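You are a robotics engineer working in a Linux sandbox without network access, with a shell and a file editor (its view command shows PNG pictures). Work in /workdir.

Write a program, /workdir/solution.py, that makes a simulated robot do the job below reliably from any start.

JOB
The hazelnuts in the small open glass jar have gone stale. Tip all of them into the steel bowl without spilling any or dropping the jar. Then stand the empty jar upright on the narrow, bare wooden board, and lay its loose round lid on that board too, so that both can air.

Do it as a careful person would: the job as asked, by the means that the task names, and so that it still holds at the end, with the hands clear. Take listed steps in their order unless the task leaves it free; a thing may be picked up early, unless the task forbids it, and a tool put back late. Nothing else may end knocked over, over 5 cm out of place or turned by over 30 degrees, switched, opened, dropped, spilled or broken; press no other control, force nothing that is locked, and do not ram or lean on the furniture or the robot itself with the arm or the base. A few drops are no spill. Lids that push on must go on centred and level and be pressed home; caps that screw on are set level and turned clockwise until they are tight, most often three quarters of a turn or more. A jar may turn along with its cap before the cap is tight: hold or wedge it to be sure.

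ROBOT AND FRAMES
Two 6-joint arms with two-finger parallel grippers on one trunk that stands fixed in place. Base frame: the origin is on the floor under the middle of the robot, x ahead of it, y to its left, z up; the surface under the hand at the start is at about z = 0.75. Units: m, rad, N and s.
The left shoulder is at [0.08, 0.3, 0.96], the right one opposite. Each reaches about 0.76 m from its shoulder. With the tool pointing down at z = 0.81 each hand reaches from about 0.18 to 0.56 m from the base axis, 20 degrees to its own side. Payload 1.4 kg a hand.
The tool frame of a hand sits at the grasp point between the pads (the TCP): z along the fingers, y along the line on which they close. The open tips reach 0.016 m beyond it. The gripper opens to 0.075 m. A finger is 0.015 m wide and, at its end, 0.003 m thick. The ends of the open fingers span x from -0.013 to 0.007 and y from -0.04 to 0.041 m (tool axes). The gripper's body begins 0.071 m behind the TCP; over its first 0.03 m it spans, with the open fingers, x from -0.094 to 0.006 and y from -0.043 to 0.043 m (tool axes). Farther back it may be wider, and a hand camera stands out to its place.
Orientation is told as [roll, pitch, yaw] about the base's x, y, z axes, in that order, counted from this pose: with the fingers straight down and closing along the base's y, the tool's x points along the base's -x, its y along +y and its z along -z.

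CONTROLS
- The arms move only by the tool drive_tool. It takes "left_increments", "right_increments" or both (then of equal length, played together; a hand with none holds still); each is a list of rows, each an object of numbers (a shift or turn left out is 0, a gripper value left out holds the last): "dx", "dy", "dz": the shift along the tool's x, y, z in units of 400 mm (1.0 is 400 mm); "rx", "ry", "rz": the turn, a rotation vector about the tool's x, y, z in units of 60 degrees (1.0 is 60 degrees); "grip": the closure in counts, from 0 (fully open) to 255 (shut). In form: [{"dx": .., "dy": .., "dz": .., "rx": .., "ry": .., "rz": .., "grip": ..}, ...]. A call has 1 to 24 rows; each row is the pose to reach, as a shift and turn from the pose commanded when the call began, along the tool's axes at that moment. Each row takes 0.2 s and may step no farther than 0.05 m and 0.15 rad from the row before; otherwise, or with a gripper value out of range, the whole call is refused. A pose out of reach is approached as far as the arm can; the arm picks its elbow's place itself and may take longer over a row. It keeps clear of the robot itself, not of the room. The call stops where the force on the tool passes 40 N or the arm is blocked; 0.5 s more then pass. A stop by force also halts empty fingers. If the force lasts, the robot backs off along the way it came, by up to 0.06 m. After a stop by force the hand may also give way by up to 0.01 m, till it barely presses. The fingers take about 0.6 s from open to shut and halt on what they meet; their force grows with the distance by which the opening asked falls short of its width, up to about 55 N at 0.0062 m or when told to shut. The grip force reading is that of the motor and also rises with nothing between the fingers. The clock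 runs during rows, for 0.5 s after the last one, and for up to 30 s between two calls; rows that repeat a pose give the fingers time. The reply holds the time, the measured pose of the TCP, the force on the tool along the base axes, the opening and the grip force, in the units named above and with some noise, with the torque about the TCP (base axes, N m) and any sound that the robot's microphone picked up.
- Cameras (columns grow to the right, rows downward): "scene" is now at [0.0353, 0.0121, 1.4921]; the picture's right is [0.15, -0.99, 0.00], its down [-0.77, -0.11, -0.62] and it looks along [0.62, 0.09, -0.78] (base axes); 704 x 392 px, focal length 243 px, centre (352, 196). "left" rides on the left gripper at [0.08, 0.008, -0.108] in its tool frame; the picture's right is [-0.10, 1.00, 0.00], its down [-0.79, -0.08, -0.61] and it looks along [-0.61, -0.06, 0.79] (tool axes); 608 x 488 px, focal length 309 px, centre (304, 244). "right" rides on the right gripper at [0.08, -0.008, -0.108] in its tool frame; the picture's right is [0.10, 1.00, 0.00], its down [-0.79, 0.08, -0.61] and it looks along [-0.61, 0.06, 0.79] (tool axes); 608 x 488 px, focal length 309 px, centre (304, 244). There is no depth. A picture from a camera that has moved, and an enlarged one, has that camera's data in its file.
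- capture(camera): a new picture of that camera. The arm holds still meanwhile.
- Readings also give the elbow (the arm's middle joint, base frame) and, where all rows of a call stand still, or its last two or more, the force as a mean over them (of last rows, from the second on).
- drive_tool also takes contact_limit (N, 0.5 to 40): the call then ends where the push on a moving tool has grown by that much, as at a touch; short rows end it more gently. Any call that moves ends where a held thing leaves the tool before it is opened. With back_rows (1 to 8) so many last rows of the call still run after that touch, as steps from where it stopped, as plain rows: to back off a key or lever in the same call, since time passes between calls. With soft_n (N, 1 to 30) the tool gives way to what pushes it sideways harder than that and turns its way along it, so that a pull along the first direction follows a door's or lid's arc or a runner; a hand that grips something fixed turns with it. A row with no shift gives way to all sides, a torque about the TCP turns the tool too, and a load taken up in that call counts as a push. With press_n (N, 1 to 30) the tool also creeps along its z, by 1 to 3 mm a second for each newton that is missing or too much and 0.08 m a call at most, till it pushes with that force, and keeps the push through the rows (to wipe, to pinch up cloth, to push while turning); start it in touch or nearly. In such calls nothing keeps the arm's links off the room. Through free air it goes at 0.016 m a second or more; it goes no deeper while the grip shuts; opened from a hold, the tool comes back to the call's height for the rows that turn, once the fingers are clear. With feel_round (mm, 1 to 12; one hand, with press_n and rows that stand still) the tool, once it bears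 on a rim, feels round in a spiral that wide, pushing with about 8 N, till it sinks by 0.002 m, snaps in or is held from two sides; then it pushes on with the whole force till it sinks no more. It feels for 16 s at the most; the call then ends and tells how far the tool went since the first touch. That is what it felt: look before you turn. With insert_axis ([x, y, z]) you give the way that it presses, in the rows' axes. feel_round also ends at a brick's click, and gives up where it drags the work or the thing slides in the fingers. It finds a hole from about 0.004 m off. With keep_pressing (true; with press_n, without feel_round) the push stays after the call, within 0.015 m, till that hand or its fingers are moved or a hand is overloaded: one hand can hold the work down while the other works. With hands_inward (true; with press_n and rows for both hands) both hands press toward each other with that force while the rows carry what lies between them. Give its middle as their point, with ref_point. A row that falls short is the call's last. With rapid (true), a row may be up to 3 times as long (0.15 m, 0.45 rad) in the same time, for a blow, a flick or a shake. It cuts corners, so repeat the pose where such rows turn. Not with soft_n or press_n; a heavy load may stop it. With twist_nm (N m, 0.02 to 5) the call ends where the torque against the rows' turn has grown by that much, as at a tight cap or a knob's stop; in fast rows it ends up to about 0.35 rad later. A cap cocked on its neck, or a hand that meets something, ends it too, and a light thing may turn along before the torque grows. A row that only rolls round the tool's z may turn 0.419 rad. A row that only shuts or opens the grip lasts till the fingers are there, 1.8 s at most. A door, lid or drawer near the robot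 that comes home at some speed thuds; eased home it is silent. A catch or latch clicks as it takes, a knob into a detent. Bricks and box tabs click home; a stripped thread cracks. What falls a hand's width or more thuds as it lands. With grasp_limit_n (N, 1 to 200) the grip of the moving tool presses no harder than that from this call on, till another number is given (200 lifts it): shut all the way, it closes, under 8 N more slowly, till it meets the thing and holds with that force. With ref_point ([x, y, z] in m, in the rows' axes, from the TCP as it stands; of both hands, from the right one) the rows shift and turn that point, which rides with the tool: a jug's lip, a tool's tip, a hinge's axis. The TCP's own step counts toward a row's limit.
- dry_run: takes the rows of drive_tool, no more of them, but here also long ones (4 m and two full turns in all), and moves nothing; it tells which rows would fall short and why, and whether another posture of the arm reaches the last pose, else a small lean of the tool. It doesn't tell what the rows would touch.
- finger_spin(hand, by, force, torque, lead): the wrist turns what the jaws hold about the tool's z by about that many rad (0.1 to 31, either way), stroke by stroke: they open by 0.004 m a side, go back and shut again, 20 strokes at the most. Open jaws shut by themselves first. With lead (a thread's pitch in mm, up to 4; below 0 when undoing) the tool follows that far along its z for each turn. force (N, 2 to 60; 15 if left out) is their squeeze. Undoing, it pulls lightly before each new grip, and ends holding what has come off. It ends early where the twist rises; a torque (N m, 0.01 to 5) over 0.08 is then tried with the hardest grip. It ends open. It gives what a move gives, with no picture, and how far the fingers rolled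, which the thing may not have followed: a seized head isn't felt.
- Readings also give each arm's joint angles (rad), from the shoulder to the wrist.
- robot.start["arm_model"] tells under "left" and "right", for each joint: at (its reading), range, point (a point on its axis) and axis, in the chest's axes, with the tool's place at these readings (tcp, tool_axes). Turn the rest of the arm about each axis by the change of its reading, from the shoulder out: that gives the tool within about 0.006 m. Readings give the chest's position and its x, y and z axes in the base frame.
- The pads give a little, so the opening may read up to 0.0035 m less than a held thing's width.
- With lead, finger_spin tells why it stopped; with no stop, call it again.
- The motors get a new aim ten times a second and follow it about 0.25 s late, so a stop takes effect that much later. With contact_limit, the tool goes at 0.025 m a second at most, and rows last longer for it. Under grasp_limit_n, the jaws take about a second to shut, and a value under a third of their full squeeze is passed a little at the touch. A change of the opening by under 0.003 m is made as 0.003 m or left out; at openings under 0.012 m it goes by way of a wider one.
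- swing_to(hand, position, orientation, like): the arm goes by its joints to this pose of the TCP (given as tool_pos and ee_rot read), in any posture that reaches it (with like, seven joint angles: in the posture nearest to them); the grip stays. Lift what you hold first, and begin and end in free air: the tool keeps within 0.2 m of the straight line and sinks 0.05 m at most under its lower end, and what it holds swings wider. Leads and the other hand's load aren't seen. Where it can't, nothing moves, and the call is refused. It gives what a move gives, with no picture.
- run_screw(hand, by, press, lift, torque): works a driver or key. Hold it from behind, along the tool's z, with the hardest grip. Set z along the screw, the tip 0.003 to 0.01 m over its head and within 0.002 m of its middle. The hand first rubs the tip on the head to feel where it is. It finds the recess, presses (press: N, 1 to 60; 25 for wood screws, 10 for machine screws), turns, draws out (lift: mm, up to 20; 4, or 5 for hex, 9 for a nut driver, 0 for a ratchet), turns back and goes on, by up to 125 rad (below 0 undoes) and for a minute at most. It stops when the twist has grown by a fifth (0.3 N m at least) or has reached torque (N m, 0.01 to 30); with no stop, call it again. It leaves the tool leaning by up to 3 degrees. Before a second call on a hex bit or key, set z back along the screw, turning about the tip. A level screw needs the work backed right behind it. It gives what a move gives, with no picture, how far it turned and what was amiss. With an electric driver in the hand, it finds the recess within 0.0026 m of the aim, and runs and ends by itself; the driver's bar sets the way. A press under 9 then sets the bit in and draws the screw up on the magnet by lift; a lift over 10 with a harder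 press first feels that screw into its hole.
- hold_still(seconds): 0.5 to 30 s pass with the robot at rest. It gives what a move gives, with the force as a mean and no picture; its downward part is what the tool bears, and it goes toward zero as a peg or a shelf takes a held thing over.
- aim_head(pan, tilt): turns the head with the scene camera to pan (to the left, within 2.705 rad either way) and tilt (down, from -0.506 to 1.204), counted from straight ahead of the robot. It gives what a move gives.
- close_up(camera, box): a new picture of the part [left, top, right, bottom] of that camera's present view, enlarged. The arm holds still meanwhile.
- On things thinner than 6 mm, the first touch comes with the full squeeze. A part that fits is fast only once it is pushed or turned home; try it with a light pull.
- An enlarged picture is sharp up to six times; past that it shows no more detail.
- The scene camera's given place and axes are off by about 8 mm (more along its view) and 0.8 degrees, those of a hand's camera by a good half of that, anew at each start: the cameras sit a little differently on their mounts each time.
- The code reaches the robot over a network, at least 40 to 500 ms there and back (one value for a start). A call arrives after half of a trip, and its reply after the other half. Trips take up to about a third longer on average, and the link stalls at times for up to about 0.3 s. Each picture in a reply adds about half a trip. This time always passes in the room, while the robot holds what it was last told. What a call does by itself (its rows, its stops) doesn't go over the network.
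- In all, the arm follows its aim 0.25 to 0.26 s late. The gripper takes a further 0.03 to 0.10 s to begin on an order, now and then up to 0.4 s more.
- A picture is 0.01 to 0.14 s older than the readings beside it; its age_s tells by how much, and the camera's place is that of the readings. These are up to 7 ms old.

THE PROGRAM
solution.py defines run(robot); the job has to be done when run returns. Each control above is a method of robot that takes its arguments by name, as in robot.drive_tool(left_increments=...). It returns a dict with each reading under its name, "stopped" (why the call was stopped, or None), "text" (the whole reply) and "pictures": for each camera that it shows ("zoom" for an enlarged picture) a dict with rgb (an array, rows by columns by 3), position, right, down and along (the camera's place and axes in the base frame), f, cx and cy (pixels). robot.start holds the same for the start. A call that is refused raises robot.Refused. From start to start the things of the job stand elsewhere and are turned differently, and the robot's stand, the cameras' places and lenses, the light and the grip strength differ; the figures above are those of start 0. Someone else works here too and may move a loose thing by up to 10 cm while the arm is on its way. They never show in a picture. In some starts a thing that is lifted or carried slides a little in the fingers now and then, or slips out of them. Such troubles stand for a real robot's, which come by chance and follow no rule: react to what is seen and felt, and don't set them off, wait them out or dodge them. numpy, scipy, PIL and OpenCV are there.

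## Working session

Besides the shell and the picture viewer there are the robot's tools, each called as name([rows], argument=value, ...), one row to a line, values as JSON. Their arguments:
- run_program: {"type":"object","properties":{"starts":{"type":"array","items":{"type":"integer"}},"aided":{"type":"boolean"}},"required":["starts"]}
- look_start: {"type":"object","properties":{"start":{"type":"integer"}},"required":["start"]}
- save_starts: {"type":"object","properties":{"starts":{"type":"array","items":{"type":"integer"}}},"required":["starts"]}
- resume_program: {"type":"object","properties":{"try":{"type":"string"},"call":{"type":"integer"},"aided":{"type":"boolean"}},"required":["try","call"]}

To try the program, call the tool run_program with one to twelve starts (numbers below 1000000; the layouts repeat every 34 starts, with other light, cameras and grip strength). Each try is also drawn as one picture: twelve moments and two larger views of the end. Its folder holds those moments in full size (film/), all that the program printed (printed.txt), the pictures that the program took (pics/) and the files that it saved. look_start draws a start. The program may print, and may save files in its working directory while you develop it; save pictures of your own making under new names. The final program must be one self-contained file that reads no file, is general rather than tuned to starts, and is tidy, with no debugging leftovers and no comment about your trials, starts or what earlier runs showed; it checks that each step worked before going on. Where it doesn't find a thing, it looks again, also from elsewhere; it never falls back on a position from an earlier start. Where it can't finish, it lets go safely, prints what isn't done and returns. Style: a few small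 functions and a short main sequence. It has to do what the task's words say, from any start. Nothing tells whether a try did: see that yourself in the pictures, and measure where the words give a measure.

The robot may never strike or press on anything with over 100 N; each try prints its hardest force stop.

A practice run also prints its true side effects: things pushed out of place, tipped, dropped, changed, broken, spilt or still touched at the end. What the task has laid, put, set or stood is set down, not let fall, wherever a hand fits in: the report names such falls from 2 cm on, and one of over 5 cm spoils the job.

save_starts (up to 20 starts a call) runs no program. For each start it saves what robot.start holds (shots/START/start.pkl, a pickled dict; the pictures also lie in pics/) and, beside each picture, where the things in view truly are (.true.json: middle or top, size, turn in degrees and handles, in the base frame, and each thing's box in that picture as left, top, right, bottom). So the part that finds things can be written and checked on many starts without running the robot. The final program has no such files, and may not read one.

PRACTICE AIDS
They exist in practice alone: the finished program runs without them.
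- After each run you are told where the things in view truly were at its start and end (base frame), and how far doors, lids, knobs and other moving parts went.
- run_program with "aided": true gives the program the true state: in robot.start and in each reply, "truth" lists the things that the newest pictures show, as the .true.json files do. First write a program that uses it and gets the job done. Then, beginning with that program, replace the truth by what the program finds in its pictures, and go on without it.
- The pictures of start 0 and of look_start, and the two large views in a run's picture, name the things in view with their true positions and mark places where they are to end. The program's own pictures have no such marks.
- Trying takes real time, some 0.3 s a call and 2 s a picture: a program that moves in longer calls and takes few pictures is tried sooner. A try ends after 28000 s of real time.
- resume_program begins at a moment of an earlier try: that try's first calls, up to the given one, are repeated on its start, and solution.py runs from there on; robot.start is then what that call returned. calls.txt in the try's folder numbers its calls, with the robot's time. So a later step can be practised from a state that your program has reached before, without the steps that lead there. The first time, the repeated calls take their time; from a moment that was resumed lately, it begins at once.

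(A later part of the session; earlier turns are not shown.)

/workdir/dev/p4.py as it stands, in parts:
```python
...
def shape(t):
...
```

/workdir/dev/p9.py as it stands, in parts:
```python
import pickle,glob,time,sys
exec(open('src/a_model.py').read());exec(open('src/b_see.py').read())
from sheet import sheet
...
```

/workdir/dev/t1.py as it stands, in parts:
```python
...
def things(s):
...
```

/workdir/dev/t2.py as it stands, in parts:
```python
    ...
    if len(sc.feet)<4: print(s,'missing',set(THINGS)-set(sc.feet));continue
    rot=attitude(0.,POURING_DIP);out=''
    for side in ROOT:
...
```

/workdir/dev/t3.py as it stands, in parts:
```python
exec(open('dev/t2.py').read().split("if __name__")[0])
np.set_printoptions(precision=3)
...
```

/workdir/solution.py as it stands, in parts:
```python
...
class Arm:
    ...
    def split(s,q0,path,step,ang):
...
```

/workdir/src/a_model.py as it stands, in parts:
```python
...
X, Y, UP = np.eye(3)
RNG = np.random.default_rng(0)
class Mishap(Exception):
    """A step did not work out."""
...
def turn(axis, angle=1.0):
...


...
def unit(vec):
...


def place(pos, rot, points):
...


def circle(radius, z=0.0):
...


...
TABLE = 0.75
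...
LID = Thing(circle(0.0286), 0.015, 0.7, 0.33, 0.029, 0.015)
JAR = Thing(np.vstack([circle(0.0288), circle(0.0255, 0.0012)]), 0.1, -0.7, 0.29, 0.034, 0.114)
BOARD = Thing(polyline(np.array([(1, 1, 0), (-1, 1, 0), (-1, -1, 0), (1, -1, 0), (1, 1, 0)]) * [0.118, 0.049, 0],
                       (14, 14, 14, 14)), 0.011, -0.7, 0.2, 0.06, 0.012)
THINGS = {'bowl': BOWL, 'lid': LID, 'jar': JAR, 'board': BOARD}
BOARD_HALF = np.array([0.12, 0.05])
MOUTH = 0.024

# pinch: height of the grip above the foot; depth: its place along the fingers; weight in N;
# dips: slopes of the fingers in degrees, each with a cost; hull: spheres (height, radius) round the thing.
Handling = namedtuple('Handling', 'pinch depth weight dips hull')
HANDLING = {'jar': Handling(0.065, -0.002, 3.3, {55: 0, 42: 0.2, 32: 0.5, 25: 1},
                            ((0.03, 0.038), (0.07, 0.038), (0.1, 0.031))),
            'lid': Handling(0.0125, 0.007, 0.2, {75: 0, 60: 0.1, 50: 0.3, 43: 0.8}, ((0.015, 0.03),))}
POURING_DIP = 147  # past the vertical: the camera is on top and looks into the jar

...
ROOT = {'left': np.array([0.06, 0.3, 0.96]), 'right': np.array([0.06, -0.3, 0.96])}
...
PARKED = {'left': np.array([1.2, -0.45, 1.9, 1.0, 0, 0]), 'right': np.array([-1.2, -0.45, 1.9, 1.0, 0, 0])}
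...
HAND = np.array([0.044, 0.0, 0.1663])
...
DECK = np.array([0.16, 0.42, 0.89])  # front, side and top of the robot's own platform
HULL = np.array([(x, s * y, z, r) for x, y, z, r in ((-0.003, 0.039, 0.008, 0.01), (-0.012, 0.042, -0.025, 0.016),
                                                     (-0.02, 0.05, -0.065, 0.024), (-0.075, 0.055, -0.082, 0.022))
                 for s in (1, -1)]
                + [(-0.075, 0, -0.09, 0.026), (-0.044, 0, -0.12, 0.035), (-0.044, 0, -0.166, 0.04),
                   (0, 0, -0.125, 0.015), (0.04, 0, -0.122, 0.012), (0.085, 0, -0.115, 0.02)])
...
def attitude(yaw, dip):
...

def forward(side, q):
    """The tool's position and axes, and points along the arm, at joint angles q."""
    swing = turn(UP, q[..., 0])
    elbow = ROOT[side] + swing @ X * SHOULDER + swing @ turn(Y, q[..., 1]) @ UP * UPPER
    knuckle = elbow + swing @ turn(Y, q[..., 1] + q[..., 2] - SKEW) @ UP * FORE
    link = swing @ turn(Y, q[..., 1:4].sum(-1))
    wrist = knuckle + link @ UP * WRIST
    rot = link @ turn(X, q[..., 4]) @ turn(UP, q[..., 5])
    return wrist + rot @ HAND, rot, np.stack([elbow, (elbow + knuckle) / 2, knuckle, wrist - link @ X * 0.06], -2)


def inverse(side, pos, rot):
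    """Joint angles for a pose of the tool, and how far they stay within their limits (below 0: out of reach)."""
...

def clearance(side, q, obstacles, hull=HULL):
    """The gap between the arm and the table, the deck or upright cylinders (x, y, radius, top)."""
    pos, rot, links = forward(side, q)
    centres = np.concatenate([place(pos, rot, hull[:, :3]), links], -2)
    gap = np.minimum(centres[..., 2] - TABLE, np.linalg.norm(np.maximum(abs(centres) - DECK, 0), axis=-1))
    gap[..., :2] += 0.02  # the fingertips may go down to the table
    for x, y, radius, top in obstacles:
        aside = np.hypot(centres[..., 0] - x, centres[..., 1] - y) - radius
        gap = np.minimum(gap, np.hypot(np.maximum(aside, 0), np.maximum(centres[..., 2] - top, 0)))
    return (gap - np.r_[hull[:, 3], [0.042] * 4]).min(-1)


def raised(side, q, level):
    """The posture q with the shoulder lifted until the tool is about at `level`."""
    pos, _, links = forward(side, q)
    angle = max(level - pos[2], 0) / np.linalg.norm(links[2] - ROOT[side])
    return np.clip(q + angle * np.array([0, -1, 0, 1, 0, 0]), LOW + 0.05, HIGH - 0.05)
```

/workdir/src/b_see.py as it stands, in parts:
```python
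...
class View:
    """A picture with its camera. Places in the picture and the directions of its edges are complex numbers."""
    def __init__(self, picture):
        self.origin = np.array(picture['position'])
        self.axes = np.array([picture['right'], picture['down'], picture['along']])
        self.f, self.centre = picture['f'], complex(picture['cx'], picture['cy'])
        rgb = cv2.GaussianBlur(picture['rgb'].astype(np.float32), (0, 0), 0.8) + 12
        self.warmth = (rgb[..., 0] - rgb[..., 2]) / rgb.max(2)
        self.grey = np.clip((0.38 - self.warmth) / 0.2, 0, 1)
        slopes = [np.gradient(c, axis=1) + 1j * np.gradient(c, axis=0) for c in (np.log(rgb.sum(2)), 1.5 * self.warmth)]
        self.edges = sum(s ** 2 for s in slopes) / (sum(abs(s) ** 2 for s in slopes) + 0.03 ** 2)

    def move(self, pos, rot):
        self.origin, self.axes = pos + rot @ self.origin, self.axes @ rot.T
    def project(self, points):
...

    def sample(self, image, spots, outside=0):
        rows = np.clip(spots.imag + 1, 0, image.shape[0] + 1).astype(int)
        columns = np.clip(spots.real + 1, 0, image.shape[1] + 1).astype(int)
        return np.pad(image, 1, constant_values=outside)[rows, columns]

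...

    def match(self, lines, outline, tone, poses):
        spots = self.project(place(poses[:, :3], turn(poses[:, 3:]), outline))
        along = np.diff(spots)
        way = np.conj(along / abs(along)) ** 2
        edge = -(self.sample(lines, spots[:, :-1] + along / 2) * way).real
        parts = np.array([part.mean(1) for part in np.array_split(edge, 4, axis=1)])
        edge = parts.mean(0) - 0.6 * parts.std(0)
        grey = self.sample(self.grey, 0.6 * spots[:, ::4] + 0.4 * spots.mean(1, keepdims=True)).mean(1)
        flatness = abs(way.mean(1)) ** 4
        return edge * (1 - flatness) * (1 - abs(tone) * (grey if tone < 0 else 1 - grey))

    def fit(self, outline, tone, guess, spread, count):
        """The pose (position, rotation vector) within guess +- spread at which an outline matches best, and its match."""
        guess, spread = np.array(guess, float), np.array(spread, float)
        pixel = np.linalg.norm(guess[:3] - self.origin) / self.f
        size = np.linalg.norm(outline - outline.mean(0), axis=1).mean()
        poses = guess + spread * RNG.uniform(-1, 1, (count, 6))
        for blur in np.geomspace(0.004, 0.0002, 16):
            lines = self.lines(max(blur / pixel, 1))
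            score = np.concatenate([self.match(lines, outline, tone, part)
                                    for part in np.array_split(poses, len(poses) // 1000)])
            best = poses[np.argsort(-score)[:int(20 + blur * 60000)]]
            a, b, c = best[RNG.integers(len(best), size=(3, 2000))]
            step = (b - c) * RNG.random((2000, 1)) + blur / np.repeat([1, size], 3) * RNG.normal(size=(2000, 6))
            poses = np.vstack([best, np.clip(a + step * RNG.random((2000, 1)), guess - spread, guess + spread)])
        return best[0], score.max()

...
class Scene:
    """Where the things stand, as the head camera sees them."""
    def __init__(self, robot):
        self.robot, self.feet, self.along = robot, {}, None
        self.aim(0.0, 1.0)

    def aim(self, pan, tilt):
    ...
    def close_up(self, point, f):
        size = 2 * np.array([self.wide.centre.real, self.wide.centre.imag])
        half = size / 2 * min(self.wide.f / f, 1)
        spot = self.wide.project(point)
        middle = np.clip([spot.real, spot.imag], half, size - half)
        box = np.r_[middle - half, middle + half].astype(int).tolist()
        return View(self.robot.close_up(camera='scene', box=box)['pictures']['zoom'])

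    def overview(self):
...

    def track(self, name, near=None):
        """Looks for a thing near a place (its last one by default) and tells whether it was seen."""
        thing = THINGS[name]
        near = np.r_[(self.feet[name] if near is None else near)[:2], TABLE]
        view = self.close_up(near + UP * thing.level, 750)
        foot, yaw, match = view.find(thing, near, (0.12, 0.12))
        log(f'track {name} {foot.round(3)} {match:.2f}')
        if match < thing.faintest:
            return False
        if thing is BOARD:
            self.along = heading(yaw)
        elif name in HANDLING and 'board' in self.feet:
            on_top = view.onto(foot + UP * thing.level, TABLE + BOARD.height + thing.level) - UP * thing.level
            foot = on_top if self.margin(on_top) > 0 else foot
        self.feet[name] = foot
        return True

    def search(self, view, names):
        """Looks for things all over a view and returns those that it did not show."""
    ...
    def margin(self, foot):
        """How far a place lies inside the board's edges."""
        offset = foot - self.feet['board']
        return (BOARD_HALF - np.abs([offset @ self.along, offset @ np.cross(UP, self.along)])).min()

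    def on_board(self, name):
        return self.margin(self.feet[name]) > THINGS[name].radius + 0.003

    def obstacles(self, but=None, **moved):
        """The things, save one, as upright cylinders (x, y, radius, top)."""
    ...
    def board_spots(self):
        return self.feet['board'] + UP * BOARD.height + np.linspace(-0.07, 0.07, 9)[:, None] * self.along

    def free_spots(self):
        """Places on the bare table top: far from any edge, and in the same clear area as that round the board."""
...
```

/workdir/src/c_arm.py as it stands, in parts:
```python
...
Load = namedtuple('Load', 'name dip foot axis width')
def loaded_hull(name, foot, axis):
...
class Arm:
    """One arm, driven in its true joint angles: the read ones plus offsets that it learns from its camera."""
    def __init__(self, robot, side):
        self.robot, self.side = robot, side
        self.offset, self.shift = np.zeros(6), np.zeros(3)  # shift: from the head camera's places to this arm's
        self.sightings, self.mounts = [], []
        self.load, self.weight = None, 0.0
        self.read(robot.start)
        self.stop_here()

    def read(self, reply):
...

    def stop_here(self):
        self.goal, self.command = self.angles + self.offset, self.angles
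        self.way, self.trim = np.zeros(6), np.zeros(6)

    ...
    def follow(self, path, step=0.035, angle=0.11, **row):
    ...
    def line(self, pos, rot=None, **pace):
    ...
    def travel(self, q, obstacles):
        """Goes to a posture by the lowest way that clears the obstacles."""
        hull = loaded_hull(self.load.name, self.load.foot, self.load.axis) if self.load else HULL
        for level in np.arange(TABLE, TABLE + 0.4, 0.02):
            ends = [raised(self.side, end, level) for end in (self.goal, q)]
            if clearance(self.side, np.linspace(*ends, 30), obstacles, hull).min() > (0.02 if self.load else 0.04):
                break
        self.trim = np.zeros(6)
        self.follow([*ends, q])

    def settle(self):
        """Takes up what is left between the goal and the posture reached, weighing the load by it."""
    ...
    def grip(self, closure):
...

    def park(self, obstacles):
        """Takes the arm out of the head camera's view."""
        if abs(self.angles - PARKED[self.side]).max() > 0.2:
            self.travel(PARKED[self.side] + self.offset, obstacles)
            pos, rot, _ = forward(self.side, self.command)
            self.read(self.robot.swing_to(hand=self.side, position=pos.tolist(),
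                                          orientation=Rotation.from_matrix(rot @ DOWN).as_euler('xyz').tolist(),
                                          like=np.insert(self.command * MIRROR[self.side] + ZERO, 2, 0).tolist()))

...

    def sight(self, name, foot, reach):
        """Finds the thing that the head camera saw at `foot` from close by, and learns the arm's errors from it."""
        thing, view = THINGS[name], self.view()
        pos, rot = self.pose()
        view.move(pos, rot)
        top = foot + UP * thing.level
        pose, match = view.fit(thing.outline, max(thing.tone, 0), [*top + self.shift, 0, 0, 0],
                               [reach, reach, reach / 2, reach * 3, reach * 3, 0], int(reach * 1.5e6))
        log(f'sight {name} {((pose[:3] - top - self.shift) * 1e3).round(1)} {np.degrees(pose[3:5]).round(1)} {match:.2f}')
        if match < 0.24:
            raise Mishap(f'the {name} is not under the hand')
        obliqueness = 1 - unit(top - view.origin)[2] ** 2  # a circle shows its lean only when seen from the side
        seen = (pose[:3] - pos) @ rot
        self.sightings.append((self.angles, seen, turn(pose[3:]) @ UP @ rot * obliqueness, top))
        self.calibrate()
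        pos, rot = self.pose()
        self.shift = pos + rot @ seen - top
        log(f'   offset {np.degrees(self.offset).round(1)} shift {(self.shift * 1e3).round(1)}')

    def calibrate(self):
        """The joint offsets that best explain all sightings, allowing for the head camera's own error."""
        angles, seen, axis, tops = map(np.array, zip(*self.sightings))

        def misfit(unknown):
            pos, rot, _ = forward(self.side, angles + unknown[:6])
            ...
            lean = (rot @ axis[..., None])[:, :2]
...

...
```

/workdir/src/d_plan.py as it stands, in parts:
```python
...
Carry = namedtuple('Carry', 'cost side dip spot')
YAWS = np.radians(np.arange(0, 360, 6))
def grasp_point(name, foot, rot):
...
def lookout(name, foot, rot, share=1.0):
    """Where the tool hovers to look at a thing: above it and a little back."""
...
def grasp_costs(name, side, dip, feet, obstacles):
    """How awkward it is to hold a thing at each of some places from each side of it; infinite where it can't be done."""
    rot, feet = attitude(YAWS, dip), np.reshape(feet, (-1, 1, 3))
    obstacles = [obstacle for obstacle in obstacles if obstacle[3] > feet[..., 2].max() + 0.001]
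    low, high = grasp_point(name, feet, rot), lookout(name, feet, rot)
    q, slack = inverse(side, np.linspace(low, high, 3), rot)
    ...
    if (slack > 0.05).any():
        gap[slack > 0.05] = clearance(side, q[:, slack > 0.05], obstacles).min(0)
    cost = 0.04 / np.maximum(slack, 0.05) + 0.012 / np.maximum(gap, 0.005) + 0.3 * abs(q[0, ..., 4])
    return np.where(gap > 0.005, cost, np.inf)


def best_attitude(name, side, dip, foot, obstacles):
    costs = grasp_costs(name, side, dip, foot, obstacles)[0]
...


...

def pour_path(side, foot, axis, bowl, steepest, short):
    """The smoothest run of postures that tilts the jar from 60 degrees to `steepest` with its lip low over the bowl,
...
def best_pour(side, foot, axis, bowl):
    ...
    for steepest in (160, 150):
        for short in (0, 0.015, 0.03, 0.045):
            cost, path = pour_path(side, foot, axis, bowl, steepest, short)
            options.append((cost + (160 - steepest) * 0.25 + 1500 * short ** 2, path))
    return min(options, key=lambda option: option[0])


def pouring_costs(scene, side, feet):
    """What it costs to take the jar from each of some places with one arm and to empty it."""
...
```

```bash
cd /workdir && python - <<'E'
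s=open('src/a_model.py').read()
s=s.replace("Handling(0.065, -0.002, 3.3, {55: 0, 42: 0.2, 32: 0.5, 25: 1}","Handling(0.07, 0.003, 3.3, {55: 0, 42: 0.2, 32: 0.5, 23: 1}")
s=s.replace("POURING_DIP = 147  # past the vertical: the camera is on top and looks into the jar","POURING_DIPS = (147, 154)  # past the vertical: the camera is on top and looks into the jar\nLEANS = {0: 0, 8: 2.5}  # degrees by which a thing may be set down tilted to gain reach, each with a cost")
open('src/a_model.py','w').write(s)

s=open('src/b_see.py').read()
s=s.replace("""        self.robot, self.feet, self.along = robot, {}, None
""","""        self.robot, self.feet, self.along = robot, {}, None
        self.bias = np.zeros(3)  # from where the head camera puts a thing to where the hands find it
""")
s=s.replace("""        return View(self.robot.close_up(camera='scene', box=box)['pictures']['zoom'])
""","""        view = View(self.robot.close_up(camera='scene', box=box)['pictures']['zoom'])
        view.move(self.bias, np.eye(3))
        return view

    def correct(self, shift):
        self.bias = self.bias + shift
        self.feet = {name: foot + shift for name, foot in self.feet.items()}
""")
s=s.replace("""        return (BOARD_HALF - np.abs([offset @ self.along, offset @ np.cross(UP, self.along)])).min()

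    def on_board(self, name):
        return self.margin(self.feet[name]) > THINGS[name].radius + 0.003
""","""        return (BOARD_HALF - abs(offset @ np.c_[self.along, np.cross(UP, self.along)])).min(-1)
""")
s=s.replace("""        return self.feet['board'] + UP * BOARD.height + np.linspace(-0.07, 0.07, 9)[:, None] * self.along
""","""        \"\"\"Places on the board, in rows of three across it.\"\"\"
        return np.array([self.feet['board'] + UP * BOARD.height + self.along * s + np.cross(UP, self.along) * t
                         for s in np.linspace(-0.08, 0.08, 11) for t in (-0.01, 0, 0.01)])
""")
open('src/b_see.py','w').write(s)

s=open('src/c_arm.py').read()
s=s.replace("""        self.offset, self.shift = np.zeros(6), np.zeros(3)  # shift: from the head camera's places to this arm's
        self.sightings, self.mounts = [], []
""","""        self.offset, self.sightings, self.mounts = np.zeros(6), [], []
""")
i=s.index("    def sight(");j=s.index("    def calibrate")
s=s[:i]+'''    def sight(self, scene, name, reach):
        """Finds a thing's foot from close by, and learns the errors of the arm and of the head camera from it."""
        thing, view = THINGS[name], self.view()
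        pos, rot = self.pose()
        view.move(pos, rot)
        top = scene.feet[name] + UP * thing.level
        pose, match = view.fit(thing.outline, max(thing.tone, 0), [*top, 0, 0, 0],
                               [reach, reach, reach / 2, reach * 3, reach * 3, 0], int(reach * 1.5e6))
        log(f'sight {name} {((pose[:3] - top) * 1e3).round(1)} {np.degrees(pose[3:5]).round(1)} {match:.2f}')
        if match < 0.22:
            raise Mishap(f'the {name} is not under the hand')
        obliqueness = 1 - unit(top - view.origin)[2] ** 2  # a circle shows its lean only when seen from the side
        seen = (pose[:3] - pos) @ rot
        self.sightings.append((self.angles, seen, turn(pose[3:]) @ UP @ rot * obliqueness, top - scene.bias))
        self.calibrate()
        pos, rot = self.pose()
        scene.correct((pos + rot @ seen - top) * [1, 1, 0])
        log(f'   offset {np.degrees(self.offset).round(1)} bias {(scene.bias * 1e3).round(1)} dz {(pos + rot @ seen - top)[2] * 1e3:.1f}')
        return pos + rot @ seen - UP * thing.level

'''+s[j:]
open('src/c_arm.py','w').write(s)

s=open('src/d_plan.py').read()
i=s.index("def best_attitude");j=s.index("def pour_path")
s=s[:i]+'''def leaving_costs(name, side, dip, feet, obstacles):
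    """The like for setting a thing down, with a further axis in front for its lean."""
    return np.array([grasp_costs(name, side, dip - lean, feet, obstacles) + cost for lean, cost in LEANS.items()])


def carry_costs(name, sources, targets, obstacles):
    """The ways to hold a thing, and what each costs from every source to every target."""
    holds, costs = [], []
    for side in ROOT:
        for dip, dislike in HANDLING[name].dips.items():
            take = grasp_costs(name, side, dip, sources, obstacles).min(1)
            holds.append((side, dip))
            costs.append(dislike + take[:, None] + leaving_costs(name, side, dip, targets, obstacles).min((0, 2)))
    return holds, np.array(costs)


def best_carry(name, source, spots, spot_costs, obstacles):
    holds, costs = carry_costs(name, source, spots, obstacles)
    costs = costs[:, 0] + spot_costs
    hold, spot = np.unravel_index(costs.argmin(), costs.shape)
    return Carry(costs.min(), *holds[hold], spots[spot])


def board_costs(scene, name):
    """Places on the board and their costs: away from its edges is safest, and the jar has to leave room for the lid."""
    spots = scene.board_spots()

    def costs(thing):
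        return 0.012 / (scene.margin(spots) - thing.radius) + 40 * ((spots - spots.mean(0)) ** 2).sum(1)

    def lid_costs(jar):
        apart = np.linalg.norm((spots - jar)[:, :2], axis=1)
        return costs(LID) + np.where(apart > 0.075, 20 * np.maximum(0.105 - apart, 0), np.inf)

    if name == 'lid':
        return spots, lid_costs(scene.feet['jar'])
    later = [(carry_costs('lid', scene.feet['lid'], spots, scene.obstacles('lid', jar=jar))[1] + lid_costs(jar)).min()
             for jar in spots[1::3]]
    return spots, costs(JAR) + np.repeat(np.minimum(later, 20), 3)


def relay_costs(scene, name, free):
    """What it costs to bring a thing on to the board from each of some places on the table."""
    spots, costs = board_costs(scene, name)
    return (carry_costs(name, free, spots, scene.obstacles(name))[1] + costs).min((0, 2))


'''+s[j:s.index("def pouring_costs")]+'''def pouring_costs(scene, feet):
    """The ways to hold the jar for pouring, and what each costs from each of some places."""
    holds, costs = [(side, dip) for side in ROOT for dip in POURING_DIPS], []
    for side, dip in holds:
        rot = attitude(0.0, dip)
        pouring = best_pour(side, -grasp_point('jar', np.zeros(3), rot) @ rot, UP @ rot, scene.feet['bowl'])[0]
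        costs.append(pouring + grasp_costs('jar', side, dip, feet, scene.obstacles('jar')).min(1))
    return holds, np.array(costs)


'''
s=s.replace("for short in (0, 0.015, 0.03, 0.045):","for short in (0, 0.02, 0.04, 0.05, 0.06):").replace("0.012 / np.maximum(gap, 0.005)","0.012 / np.maximum(gap, 0.003)").replace("np.where(gap > 0.005,","np.where(gap > 0.003,")
s=s.replace("""            options.append((cost + (160 - steepest) * 0.25 + 1500 * short ** 2, path))
""","""            options.append((cost + (160 - steepest) * 0.25 + 1500 * short ** 2, path))
            if cost < np.inf:
                break
""")
open('src/d_plan.py','w').write(s)
s=open('dev/t2.py').read()
i=s.index("    rot=attitude");j=s.index("    cj=")
s=s[:i]+"""    h,c=pouring_costs(sc,sc.feet['jar']);out=str(c[:,0]);spots,bc=board_costs(sc,'jar')
"""+s[j:]
open('dev/t2.py','w').write(s)
E
python dev/t2.py
```

```text
0 [8.26 7.83 9.81 9.29] jar 3.1 r55 0.064 lid 1.8 r75 -0.064 2.2s
1 [8.38 7.81 9.65 9.18] jar 3.8 r42 -0.064 lid 2.2 r50 0.064 1.5s
2 [9.12 7.73  inf  inf] jar 3.1 r55 -0.048 lid 1.9 l60 0.064 2.9s
3 [ 8.31  7.89 10.93  9.71] jar 3.9 r55 -0.048 lid 2.7 r50 0.064 1.9s
4 [ inf  inf 8.63 8.26] jar 3.4 r42 0.048 lid 1.8 r60 -0.064 2.3s
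5 [8.54  inf 8.65 8.3 ] jar 4.6 r42 0.064 lid 2.7 r50 -0.064 1.4s
6 [9.12 7.73  inf  inf] jar 3.4 r42 0.048 lid 1.8 r60 -0.064 2.2s
7 [ 8.68  8.26 12.46 12.38] jar 3.2 r55 0.064 lid 1.8 r60 -0.048 2.3s
8 [inf inf inf inf] jar 5.4 r32 -0.016 lid 2.9 r50 0.080 1.9s
9 [inf inf inf inf] jar 3.2 r55 0.048 lid 1.8 r60 -0.064 1.8s
10 [  inf   inf 11.62   inf] jar 3.3 r55 -0.048 lid 1.9 r60 0.064 1.8s
11 [8.58 8.22 9.46 9.09] jar 3.1 r55 0.064 lid 1.8 r75 -0.064 2.0s
12 [8.58 8.23 9.77 9.24] jar 3.1 r55 0.064 lid 1.8 r75 -0.064 2.0s
13 [8.56 8.21  inf  inf] jar 5.7 r32 0.064 lid 3.3 r43 -0.064 0.9s
14 [8.24 7.84 9.89 9.38] jar 3.2 r55 -0.064 lid 1.9 r75 0.064 1.9s
15 [ 8.7    inf 10.99  9.75] jar 4.1 r42 0.064 lid 2.5 r50 -0.064 1.4s
16 [8.42 8.12 9.11 8.78] jar 10.9 r23 0.048 lid 7.7 r43 -0.064 1.2s
17 [8.52 8.26 8.85 8.51] jar 3.2 r55 0.064 lid 1.8 r75 -0.064 2.2s
18 [11.37 10.7    inf   inf] jar 3.4 r42 -0.048 lid 1.9 r60 0.064 1.2s
19 [ inf  inf 8.29 7.9 ] jar 4.0 r42 0.032 lid 2.3 r50 -0.064 1.4s
20 [8.24 7.8   inf  inf] jar 4.5 r32 0.032 lid 2.2 l50 -0.064 1.1s
21 [ 8.33  7.85 12.53 11.15] jar 5.6 r32 0.000 lid 3.3 r50 0.080 1.1s
22 [8.4  7.87 9.28 8.88] jar 3.8 r42 0.032 lid 2.2 r50 -0.064 1.5s
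23 [inf inf inf inf] jar 6.5 r23 0.000 lid 3.4 r50 0.080 1.2s
24 [8.33 7.88 9.41 9.02] jar 5.3 r32 0.064 lid 3.2 r43 -0.064 1.2s
25 [9.25 8.87  inf  inf] jar 3.2 r55 0.064 lid 1.9 r75 -0.064 1.7s
26 [8.24 7.77  inf  inf] jar 4.2 r32 0.032 lid 2.2 r50 -0.064 1.1s
27 [9.18 7.79  inf  inf] jar 3.6 r42 0.064 lid 2.0 r60 -0.064 2.2s
28 [  inf   inf   inf 12.66] jar 6.9 r23 0.000 lid 3.7 r50 0.080 0.9s
29 [8.42 8.07  inf  inf] jar 4.9 r32 -0.016 lid 2.7 r50 0.064 0.9s
30 [9.35 7.86 9.42 9.35] jar 5.3 r32 -0.064 lid 3.0 r50 0.080 1.8s
31 [8.59 8.   9.65 9.14] jar 5.0 r32 0.064 lid 2.8 r50 -0.080 1.2s
32 [ 8.27  7.81 11.48 10.06] jar 3.1 r55 0.064 lid 1.8 r75 -0.064 1.9s
33 [8.26 7.76 9.71 9.15] jar 3.5 r42 -0.048 lid 1.9 r60 0.064 1.4s
```

```bash
cd /workdir && python - <<'E'
s=open('src/b_see.py').read()
s=s.replace("""        self.edges = sum(s ** 2 for s in slopes) / (sum(abs(s) ** 2 for s in slopes) + 0.03 ** 2)
""","""        self.edges = sum(s ** 2 for s in slopes) / (sum(abs(s) ** 2 for s in slopes) + 0.03 ** 2)
        self.hidden = np.zeros(self.grey.shape, np.uint8)
""")
s=s.replace("""    def sample(self""","""    def hide(self, centres, radii):
        \"\"\"Marks what lies behind some spheres as neither for nor against a match.\"\"\"
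        sizes = self.f * radii / np.maximum((centres - self.origin) @ self.axes[2], 0.05)
        for spot, size in zip(self.project(centres), sizes):
            cv2.circle(self.hidden, (int(spot.real), int(spot.imag)), int(size), 1, -1)

    def sample(self""")
i=s.index("    def match(");j=s.index("    def fit(")
s=s[:i]+'''    def match(self, lines, off_tone, outline, poses):
        """How well edges follow an outline all round, at each of many poses."""
        spots = self.project(place(poses[:, :3], turn(poses[:, 3:]), outline))
        along = np.diff(spots)
        way, middles = np.conj(along / abs(along)) ** 2, spots[:, :-1] + along / 2
        edge = np.where(self.sample(self.hidden, middles), 0.14, -(self.sample(lines, middles) * way).real)
        quarters = np.array([part.mean(1) for part in np.array_split(edge, 4, axis=1)])
        inside = self.sample(off_tone, 0.6 * spots[:, ::4] + 0.4 * spots.mean(1, keepdims=True)).mean(1)
        return (quarters.mean(0) - 0.6 * quarters.std(0)) * (1 - abs(way.mean(1)) ** 4) * (1 - inside)

'''+s[j:]
s=s.replace("""        poses = guess + spread * RNG""","""        off_tone = abs(tone) * (self.grey if tone < 0 else 1 - self.grey) * (1 - self.hidden)
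        poses = guess + spread * RNG""").replace("self.match(lines, outline, tone, part)","self.match(lines, off_tone, outline, part)")
s=s.replace("def track(self, name, near=None):","def track(self, name, near=None, arm=None):").replace("""        foot, yaw, match = view.find""","""        if arm:
            view.hide(*spheres(arm.side, arm.goal, arm.hull() + [0, 0, 0, 0.012]))
        foot, yaw, match = view.find""")
s=s.replace("self.robot, self.feet, self.along = robot, {}, None","self.robot, self.feet, self.along, self.free = robot, {}, None, None")
open('src/b_see.py','w').write(s)

s=open('src/a_model.py').read()
i=s.index("def clearance(");j=s.index("def raised")
s=s[:i]+'''def spheres(side, q, hull):
    """Centres and radii of spheres that cover the hand (`hull`, in the tool frame) and the forearm."""
    pos, rot, links = forward(side, q)
    return np.concatenate([place(pos, rot, hull[:, :3]), links], -2), np.r_[hull[:, 3], [0.042] * links.shape[-2]]


def clearance(side, q, obstacles, hull=HULL):
    """The gap between the arm and the table, the deck or upright cylinders (x, y, radius, top)."""
    centres, radii = spheres(side, q, hull)
    gap = np.minimum(centres[..., 2] - TABLE, np.linalg.norm(np.maximum(abs(centres) - DECK, 0), axis=-1))
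    gap[..., :2] += 0.02  # the fingertips may go down to the table
    for x, y, radius, top in obstacles:
        aside = np.hypot(centres[..., 0] - x, centres[..., 1] - y) - radius
        gap = np.minimum(gap, np.hypot(np.maximum(aside, 0), np.maximum(centres[..., 2] - top, 0)))
    return (gap - radii).min(-1)


'''+s[j:]
s=s.replace("""    return wrist + rot @ HAND, rot, np.stack([elbow, (elbow + knuckle) / 2, knuckle, wrist - link @ X * 0.06], -2)""",
"""    links = [*np.linspace(knuckle, elbow, 5), wrist - link @ X * 0.06]
    return wrist + rot @ HAND, rot, np.stack(links, -2)""").replace("links[2] - ROOT","links[0] - ROOT")
open('src/a_model.py','w').write(s)

s=open('src/c_arm.py').read()
s=s.replace("""        hull = loaded_hull(self.load.name, self.load.foot, self.load.axis) if self.load else HULL
""","").replace("obstacles, hull).min()","obstacles, self.hull()).min()")
s=s.replace("""    def stop_here(""","""    def hull(self):
        return loaded_hull(self.load.name, self.load.foot, self.load.axis) if self.load else HULL

    def stop_here(""")
s=s.replace("def park(self, obstacles):","def park(self):").replace("self.travel(PARKED[self.side] + self.offset, obstacles)","self.travel(PARKED[self.side] + self.offset, ANYTHING)")
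open('src/c_arm.py','w').write(s)
s=open('src/a_model.py').read()
s=s.replace("MOUTH = 0.024\n","MOUTH = 0.024\nANYTHING = [(0.6, 0.0, 0.7, TABLE + BOARD.height + JAR.height)]  # an obstacle that stands for the whole table\n")
open('src/a_model.py','w').write(s)
E
cat > src/e_job.py <<'E'
# ---------------------------------------------------------------- the job

def other_views(scene, arms):
    """Views of the table from the head, turned ever farther, and then from each hand."""
    yield scene.overview()
    for pan, tilt in ((0.35, 1.1), (-0.35, 1.1), (0.0, 1.0)):
        scene.aim(pan, tilt)
        yield scene.overview()
    for side, arm in arms.items():
        arm.travel(inverse(side, ROOT[side] * [1, 0.5, 1] + [0.33, 0, 0.1], attitude(0.0, 100))[0], ANYTHING)
        view = arm.view()
        view.move(*arm.pose())
        arm.park()
        yield view


def survey(scene, arms):
    """Clears the hands away and finds all four things."""
    for arm in arms.values():
        arm.grip(0)
        arm.park()
    lost = [name for name in THINGS if name not in scene.feet or not scene.track(name)]
    views = other_views(scene, arms)
    while lost:
        view = next(views, None)
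        if view is None:
            raise Mishap(f'the {lost[0]} is not to be seen')
        lost = scene.search(view, lost)
    scene.free = scene.free_spots()


def has_moved(scene, name, arm):
    """Looks at a thing again past the arm."""
    before, along = scene.feet[name], scene.along
    scene.track(name, arm=arm)
    return np.linalg.norm(scene.feet[name] - before) > 0.012 or abs(along @ scene.along) < 0.99


def pick(scene, arm, name, dip):
    """Looks at a thing from ever closer, grips it and lifts it a little."""
    costs = grasp_costs(name, arm.side, dip, scene.feet[name], scene.obstacles(name))[0]
    rot = attitude(YAWS[costs.argmin()], dip)
    arm.travel(inverse(arm.side, lookout(name, scene.feet[name], rot), rot)[0], scene.obstacles())
    foot = arm.sight(scene, name, 0.04)
    for _ in range(2):
        arm.line(lookout(name, foot, rot, 0.5 if dip > 40 else 1.0), rot)
        arm.settle()
        foot = arm.sight(scene, name, 0.012)
    target = grasp_point(name, foot, rot)
    for share in (0.5, 1.0):
        arm.line(target + (1 - share) * UP * (forward(arm.side, arm.goal)[0] - target), rot, step=0.012)
        log(f'down {((arm.pose()[0] - forward(arm.side, arm.goal)[0]) @ rot * 1e3).round(1)}')
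        if np.linalg.norm(arm.pose()[0] - forward(arm.side, arm.goal)[0]) > 0.012:
            raise Mishap(f'the fingers did not get round the {name}')
        arm.settle()
    pos, axes = arm.pose()
    arm.grip(255)
    log(f'width {arm.width}')
    if abs(arm.width - 2 * THINGS[name].radius) > 0.007:
        raise Mishap(f'the fingers did not close on the {name}')
    arm.load = Load(name, dip, (foot - pos) @ axes * [1, 0, 1], unit(UP @ axes * [1, 0, 1]), arm.width)
    arm.weight = HANDLING[name].weight
    arm.line(target + UP * 0.025, step=0.012)
    arm.settle()
    log(f'lifted, weight {arm.weight:.2f}')


def hover(scene, arm, spots, spot_costs):
    """Brings the load over the best of some places; returns the tool's position that would stand it there."""
    name, dip, foot = arm.load[:3]
    costs = leaving_costs(name, arm.side, dip, spots, scene.obstacles(name)) + np.reshape(spot_costs, (-1, 1))
    if np.isinf(costs.min()):
        raise Mishap(f'there is no room to set the {name} down')
    lean, spot, yaw = np.unravel_index(costs.argmin(), costs.shape)
    rot = attitude(YAWS[yaw], dip - list(LEANS)[lean])
    target = spots[spot] - rot @ foot + UP * THINGS[name].radius * np.sin(np.radians(list(LEANS)[lean]))
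    arm.travel(inverse(arm.side, target + UP * 0.03, rot)[0], scene.obstacles(name))
    arm.settle()
    log(f'hover {spots[spot].round(3)} lean {lean} cost {costs.min():.1f} weight {arm.weight:.2f}')
    return target


def set_down(scene, arm, target):
    """Lowers the load until the arm no longer follows, lets go and backs off."""
    name, lags = arm.load.name, []
    for height in np.arange(0.012, -0.03, -0.004):
        arm.line(target + UP * height, step=0.01)
        lags.append(arm.pose()[0][2] - target[2] - height)
        if lags[-1] > min(lags) + 0.005:
            break
    else:
        raise Mishap(f'the {name} found nothing to stand on')
    pos, rot = arm.pose()
    log(f'touch {((pos - target) * 1e3).round(1)} lags {(np.array(lags) * 1e3).round(1)}')
    scene.feet[name] = foot = pos + rot @ arm.load.foot
    arm.load, arm.weight = None, 0.0
    arm.follow([arm.angles + arm.offset])
    arm.grip(0)
    arm.line(lookout(name, foot, rot), step=0.015)


def pour(scene, arm):
    """Tilts the held jar slowly over the bowl, rocks the last nuts out and brings it back."""
    for _ in range(3):
        cost, path = best_pour(arm.side, arm.load.foot, arm.load.axis, scene.feet['bowl'])
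        if np.isinf(cost):
            raise Mishap('the bowl is out of reach')
        arm.travel(path[0], scene.obstacles('jar'))
        if not has_moved(scene, 'bowl', arm):
            break
    arm.settle()
    log(f'pour cost {cost:.1f} knots {len(path)} weight {arm.weight:.2f}')
    try:
        arm.follow(path[1:4], angle=0.08)
        arm.follow(path[4:], step=0.012, angle=0.035)
        for _ in range(2):
            arm.follow([path[-2], path[-1], path[-1], path[-1]])
        arm.view()
    finally:
        if arm.load:
            arm.follow(path[abs(path - arm.goal).sum(1).argmin()::-1])


def empty_jar(scene, arms):
    """Empties the jar, first bringing it within the pouring arm's reach if need be. It stays in the hand."""
    holds, costs = pouring_costs(scene, scene.feet['jar'])
    if costs.min() > 10:
        staged = pouring_costs(scene, scene.free)[1].min(0) + 3 * np.linalg.norm(scene.free - scene.feet['jar'], axis=1)
        carry = best_carry('jar', scene.feet['jar'], scene.free, staged, scene.obstacles('jar'))
        log(f'direct {costs.min():.1f} staged {carry}')
        if carry.cost < costs.min():
            pick(scene, arms[carry.side], 'jar', carry.dip)
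            set_down(scene, arms[carry.side], hover(scene, arms[carry.side], scene.free, staged))
            survey(scene, arms)
            holds, costs = pouring_costs(scene, scene.feet['jar'])
    if np.isinf(costs.min()):
        raise Mishap('no arm can bring the jar over the bowl')
    side, dip = holds[costs.argmin()]
    log(f'pouring with {side} {dip}')
    pick(scene, arms[side], 'jar', dip)
    pour(scene, arms[side])


def destinations(scene, name):
    """Places on the board, and on the table for a change of grip, with what they cost."""
    spots, costs = board_costs(scene, name)
    table = scene.free if scene.feet[name][2] > TABLE + 0.006 else np.vstack([scene.feet[name], scene.free])
    onward = (carry_costs(name, table, spots, scene.obstacles(name))[1] + costs).min((0, 2))
    return np.vstack([spots, table]), np.r_[costs, onward + 2 + 3 * np.linalg.norm(table - scene.feet[name], axis=1)]


def put_on_board(scene, arms, name):
    """Moves the jar or the lid until it is seen to lie wholly on the board."""
    for _ in range(4):
        arm = next((arm for arm in arms.values() if arm.load), None)
        if not arm:
            if scene.margin(scene.feet[name]) > THINGS[name].radius - 0.001:
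                return
            carry = best_carry(name, scene.feet[name], *destinations(scene, name), scene.obstacles(name))
            log(f'carry {carry}')
            if np.isinf(carry.cost):
                raise Mishap(f'no arm can bring the {name} to the board')
            arm = arms[carry.side]
            pick(scene, arm, name, carry.dip)
        target = hover(scene, arm, *destinations(scene, name))
        if has_moved(scene, 'board', arm):
            target = hover(scene, arm, *destinations(scene, name))
        set_down(scene, arm, target)
        survey(scene, arms)
        log(f'margin {scene.margin(scene.feet[name]):.3f}')
    raise Mishap(f'the {name} is not wholly on the board')


def put_back(scene, arms):
    for arm in arms.values():
        if arm.load:
            spots = np.vstack([scene.feet[arm.load.name], scene.free])
            set_down(scene, arm, hover(scene, arm, spots, 10 * np.linalg.norm(spots - spots[0], axis=1)))


def attempt(scene, arms, step, *details):
    """Does a step, and after a mishap puts down what is held, looks round and tries again."""
    for tries in range(5):
        try:
            if tries or not scene.feet:
                put_back(scene, arms)
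                survey(scene, arms)
            step(scene, arms, *details)
            return True
        except Mishap as mishap:
            print(f'Trouble: {mishap}.')
    return False


def run(robot):
    scene, arms = Scene(robot), {side: Arm(robot, side) for side in ROOT}
    steps = {'tipping the hazelnuts into the bowl': (empty_jar,),
             'standing the jar on the board': (put_on_board, 'jar'),
             'laying the lid on the board': (put_on_board, 'lid')}
    for task, step in steps.items():
        if not attempt(scene, arms, *step):
            print('Not done:', task)
            return
    print('Done.')
E
python - <<'E'
s=open('/workdir/src/d_plan.py').read()
i=s.index("def relay_costs");j=s.index("def pour_path")
s=s[:i]+s[j:]
s=s.replace("""    obstacles = [obstacle for obstacle in obstacles if obstacle[3] > feet[..., 2].max() + 0.001]
""","")
s=s.replace("""        gap[slack > 0.05] = clearance(side, q[:, slack > 0.05], obstacles).min(0)
""","""        floor = np.broadcast_to(feet[..., 2], slack.shape)[slack > 0.05, None]
        gap[slack > 0.05] = clearance(side, q[:, slack > 0.05], obstacles, floor=floor).min(0)
""")
open('/workdir/src/d_plan.py','w').write(s)
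s=open('/workdir/src/a_model.py').read()
s=s.replace("def clearance(side, q, obstacles, hull=HULL):","def clearance(side, q, obstacles, hull=HULL, floor=TABLE):").replace('''or upright cylinders (x, y, radius, top)."""''','''or upright cylinders (x, y, radius, top) higher than `floor`."""''')
s=s.replace("""        gap = np.minimum(gap, np.hypot(np.maximum(aside, 0), np.maximum(centres[..., 2] - top, 0)))
""","""        gap = np.minimum(gap, np.hypot(np.maximum(aside, 0), np.maximum(centres[..., 2] - top, 0)) + (top < floor + 0.002))
""")
open('/workdir/src/a_model.py','w').write(s)
E
cat > dev/wrap.py <<'E'


# ---- development wrapper (not part of the final program)
import pickle, time, traceback
np.set_printoptions(suppress=True, linewidth=200)
DEV = dict(lines=[], calls=[], clock=0, truth={}, arms={})
def log(text):
    DEV['lines'].append(f"[{len(DEV['calls'])} {DEV['clock']:.0f}s] {text}")
class Spy:
    def __init__(s, robot): s._r = robot; s.start = robot.start; s.Refused = robot.Refused
    def __getattr__(s, name):
        def call(**kw):
            r = getattr(s._r, name)(**kw)
            DEV['clock'] = r['clock']
            T = {t['name'].split()[-1]: t for t in r.get('truth') or []}
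            held = {k: (a.load, a.offset.copy()) for k, a in DEV['arms'].items() if a.load}
            DEV['calls'].append(dict(name=name, kw={k: v for k, v in kw.items() if 'increments' not in k}, truth=T, held={k: (tuple(l), o) for k, (l, o) in held.items()},
                                     read={k: v for k, v in r.items() if k not in ('pictures', 'truth')},
                                     pics={k: dict(p, rgb=cv2.imencode('.jpg', p['rgb'], [cv2.IMWRITE_JPEG_QUALITY, 97])[1]) for k, p in (r.get('pictures') or {}).items()}))
            extra = [l for l in r['text'].split('\n') if l.strip() and not l.startswith(('left_', 'right_', 'chest', 'head', 'clock'))]
            if extra and name in ('drive_tool', 'swing_to'): log('   ! ' + ' / '.join(extra)[:200])
            return r
        return call
_run, _init, _print = run, Arm.__init__, print
def _arm_init(self, robot, side): _init(self, robot, side); DEV['arms'][side] = self
Arm.__init__ = _arm_init
def print(*a): log(' '.join(map(str, a))); _print(*a)
def run(robot):
    t0 = time.time()
    try: _run(Spy(robot))
    except Exception: log(traceback.format_exc()); _print(traceback.format_exc()[-600:])
    finally:
        log(f'real {time.time() - t0:.0f}s')
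        open('log.txt', 'w').write('\n'.join(DEV['lines']) + '\n'); pickle.dump(DEV['calls'], open('calls.pkl', 'wb'))
E
cat > dev/build.sh <<'E'
#!/bin/bash
cd /workdir; cat src/[a-e]_*.py dev/wrap.py > solution.py; python -m py_compile solution.py && wc -l solution.py
E
chmod +x dev/build.sh; dev/build.sh
```

```text
842 solution.py
```

run_program(starts=[6], aided=true)

```text
start 6: the program ran to its end; ended at 1 s after 2 calls; force stops 0; side effects: none; picture: runs/010_start6/film.png
truly, at the start (base frame, m): hazelnuts jar middle [0.312, 0.139, 0.807], turned -13.0 degrees; mixing bowl middle [0.558, 0.358, 0.801], turned -74.0 degrees; serving board middle [0.585, -0.024, 0.756], turned 22.0 degrees; lid middle [0.33, -0.046, 0.757], turned -180.0 degrees
truly, at the end (base frame, m): hazelnuts jar middle [0.312, 0.139, 0.807], turned -13.0 degrees; mixing bowl middle [0.558, 0.358, 0.801], turned -74.0 degrees; serving board middle [0.585, -0.024, 0.756], turned 22.0 degrees; lid middle [0.33, -0.046, 0.757], turned -180.0 degrees
.py", line 838, in run
    try: _run(Spy(robot))
         ~~~~^^^^^^^^^^^^
  File "solution.py", line 800, in run
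    scene, arms = Scene(robot), {side: Arm(robot, side) for side in ROOT}
                  ~~~~~^^^^^^^
  File "solution.py", line 243, in __init__
    self.aim(0.0, 1.0)
    ~~~~~~~~^^^^^^^^^^
  File "solution.py", line 247, in aim
    self.wide = View(self.robot.capture(camera='scene')['pictures']['scene'])
                     ~~~~~~~~~~~~~~~~~~^^^^^^^^^^^^^^^^
  File "solution.py", line 822, in call
    DEV['clock'] = r['clock']
                   ~^^^^^^^^^
KeyError: 'clock'
```

```bash
cd /workdir; ls; cat dev/build.sh; cat dev/wrap.py; wc -l src/*.py
```

```text
__pycache__
dev
kin_check.py
pics
runs
shots
solution.py
src
start0
view
#!/bin/bash
cd /workdir; cat src/[a-e]_*.py dev/wrap.py > solution.py; python -m py_compile solution.py && wc -l solution.py


# ---- development wrapper (not part of the final program)
import pickle, time, traceback
np.set_printoptions(suppress=True, linewidth=200)
DEV = dict(lines=[], calls=[], clock=0, truth={}, arms={})
def log(text):
    DEV['lines'].append(f"[{len(DEV['calls'])} {DEV['clock']:.0f}s] {text}")
class Spy:
    def __init__(s, robot): s._r = robot; s.start = robot.start; s.Refused = robot.Refused
    def __getattr__(s, name):
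        def call(**kw):
            r = getattr(s._r, name)(**kw)
            DEV['clock'] = r['clock']
            T = {t['name'].split()[-1]: t for t in r.get('truth') or []}
            held = {k: (a.load, a.offset.copy()) for k, a in DEV['arms'].items() if a.load}
            DEV['calls'].append(dict(name=name, kw={k: v for k, v in kw.items() if 'increments' not in k}, truth=T, held={k: (tuple(l), o) for k, (l, o) in held.items()},
                                     read={k: v for k, v in r.items() if k not in ('pictures', 'truth')},
                                     pics={k: dict(p, rgb=cv2.imencode('.jpg', p['rgb'], [cv2.IMWRITE_JPEG_QUALITY, 97])[1]) for k, p in (r.get('pictures') or {}).items()}))
            extra = [l for l in r['text'].split('\n') if l.strip() and not l.startswith(('left_', 'right_', 'chest', 'head', 'clock'))]
            if extra and name in ('drive_tool', 'swing_to'): log('   ! ' + ' / '.join(extra)[:200])
            return r
        return call
_run, _init, _print = run, Arm.__init__, print
def _arm_init(self, robot, side): _init(self, robot, side); DEV['arms'][side] = self
Arm.__init__ = _arm_init
def print(*a): log(' '.join(map(str, a))); _print(*a)
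def run(robot):
    t0 = time.time()
    try: _run(Spy(robot))
    except Exception: log(traceback.format_exc()); _print(traceback.format_exc()[-600:])
    finally:
        log(f'real {time.time() - t0:.0f}s')
        open('log.txt', 'w').write('\n'.join(DEV['lines']) + '\n'); pickle.dump(DEV['calls'], open('calls.pkl', 'wb'))
  157 src/a_model.py
  160 src/b_see.py
  158 src/c_arm.py
  129 src/d_plan.py
  204 src/e_job.py
  808 total
```

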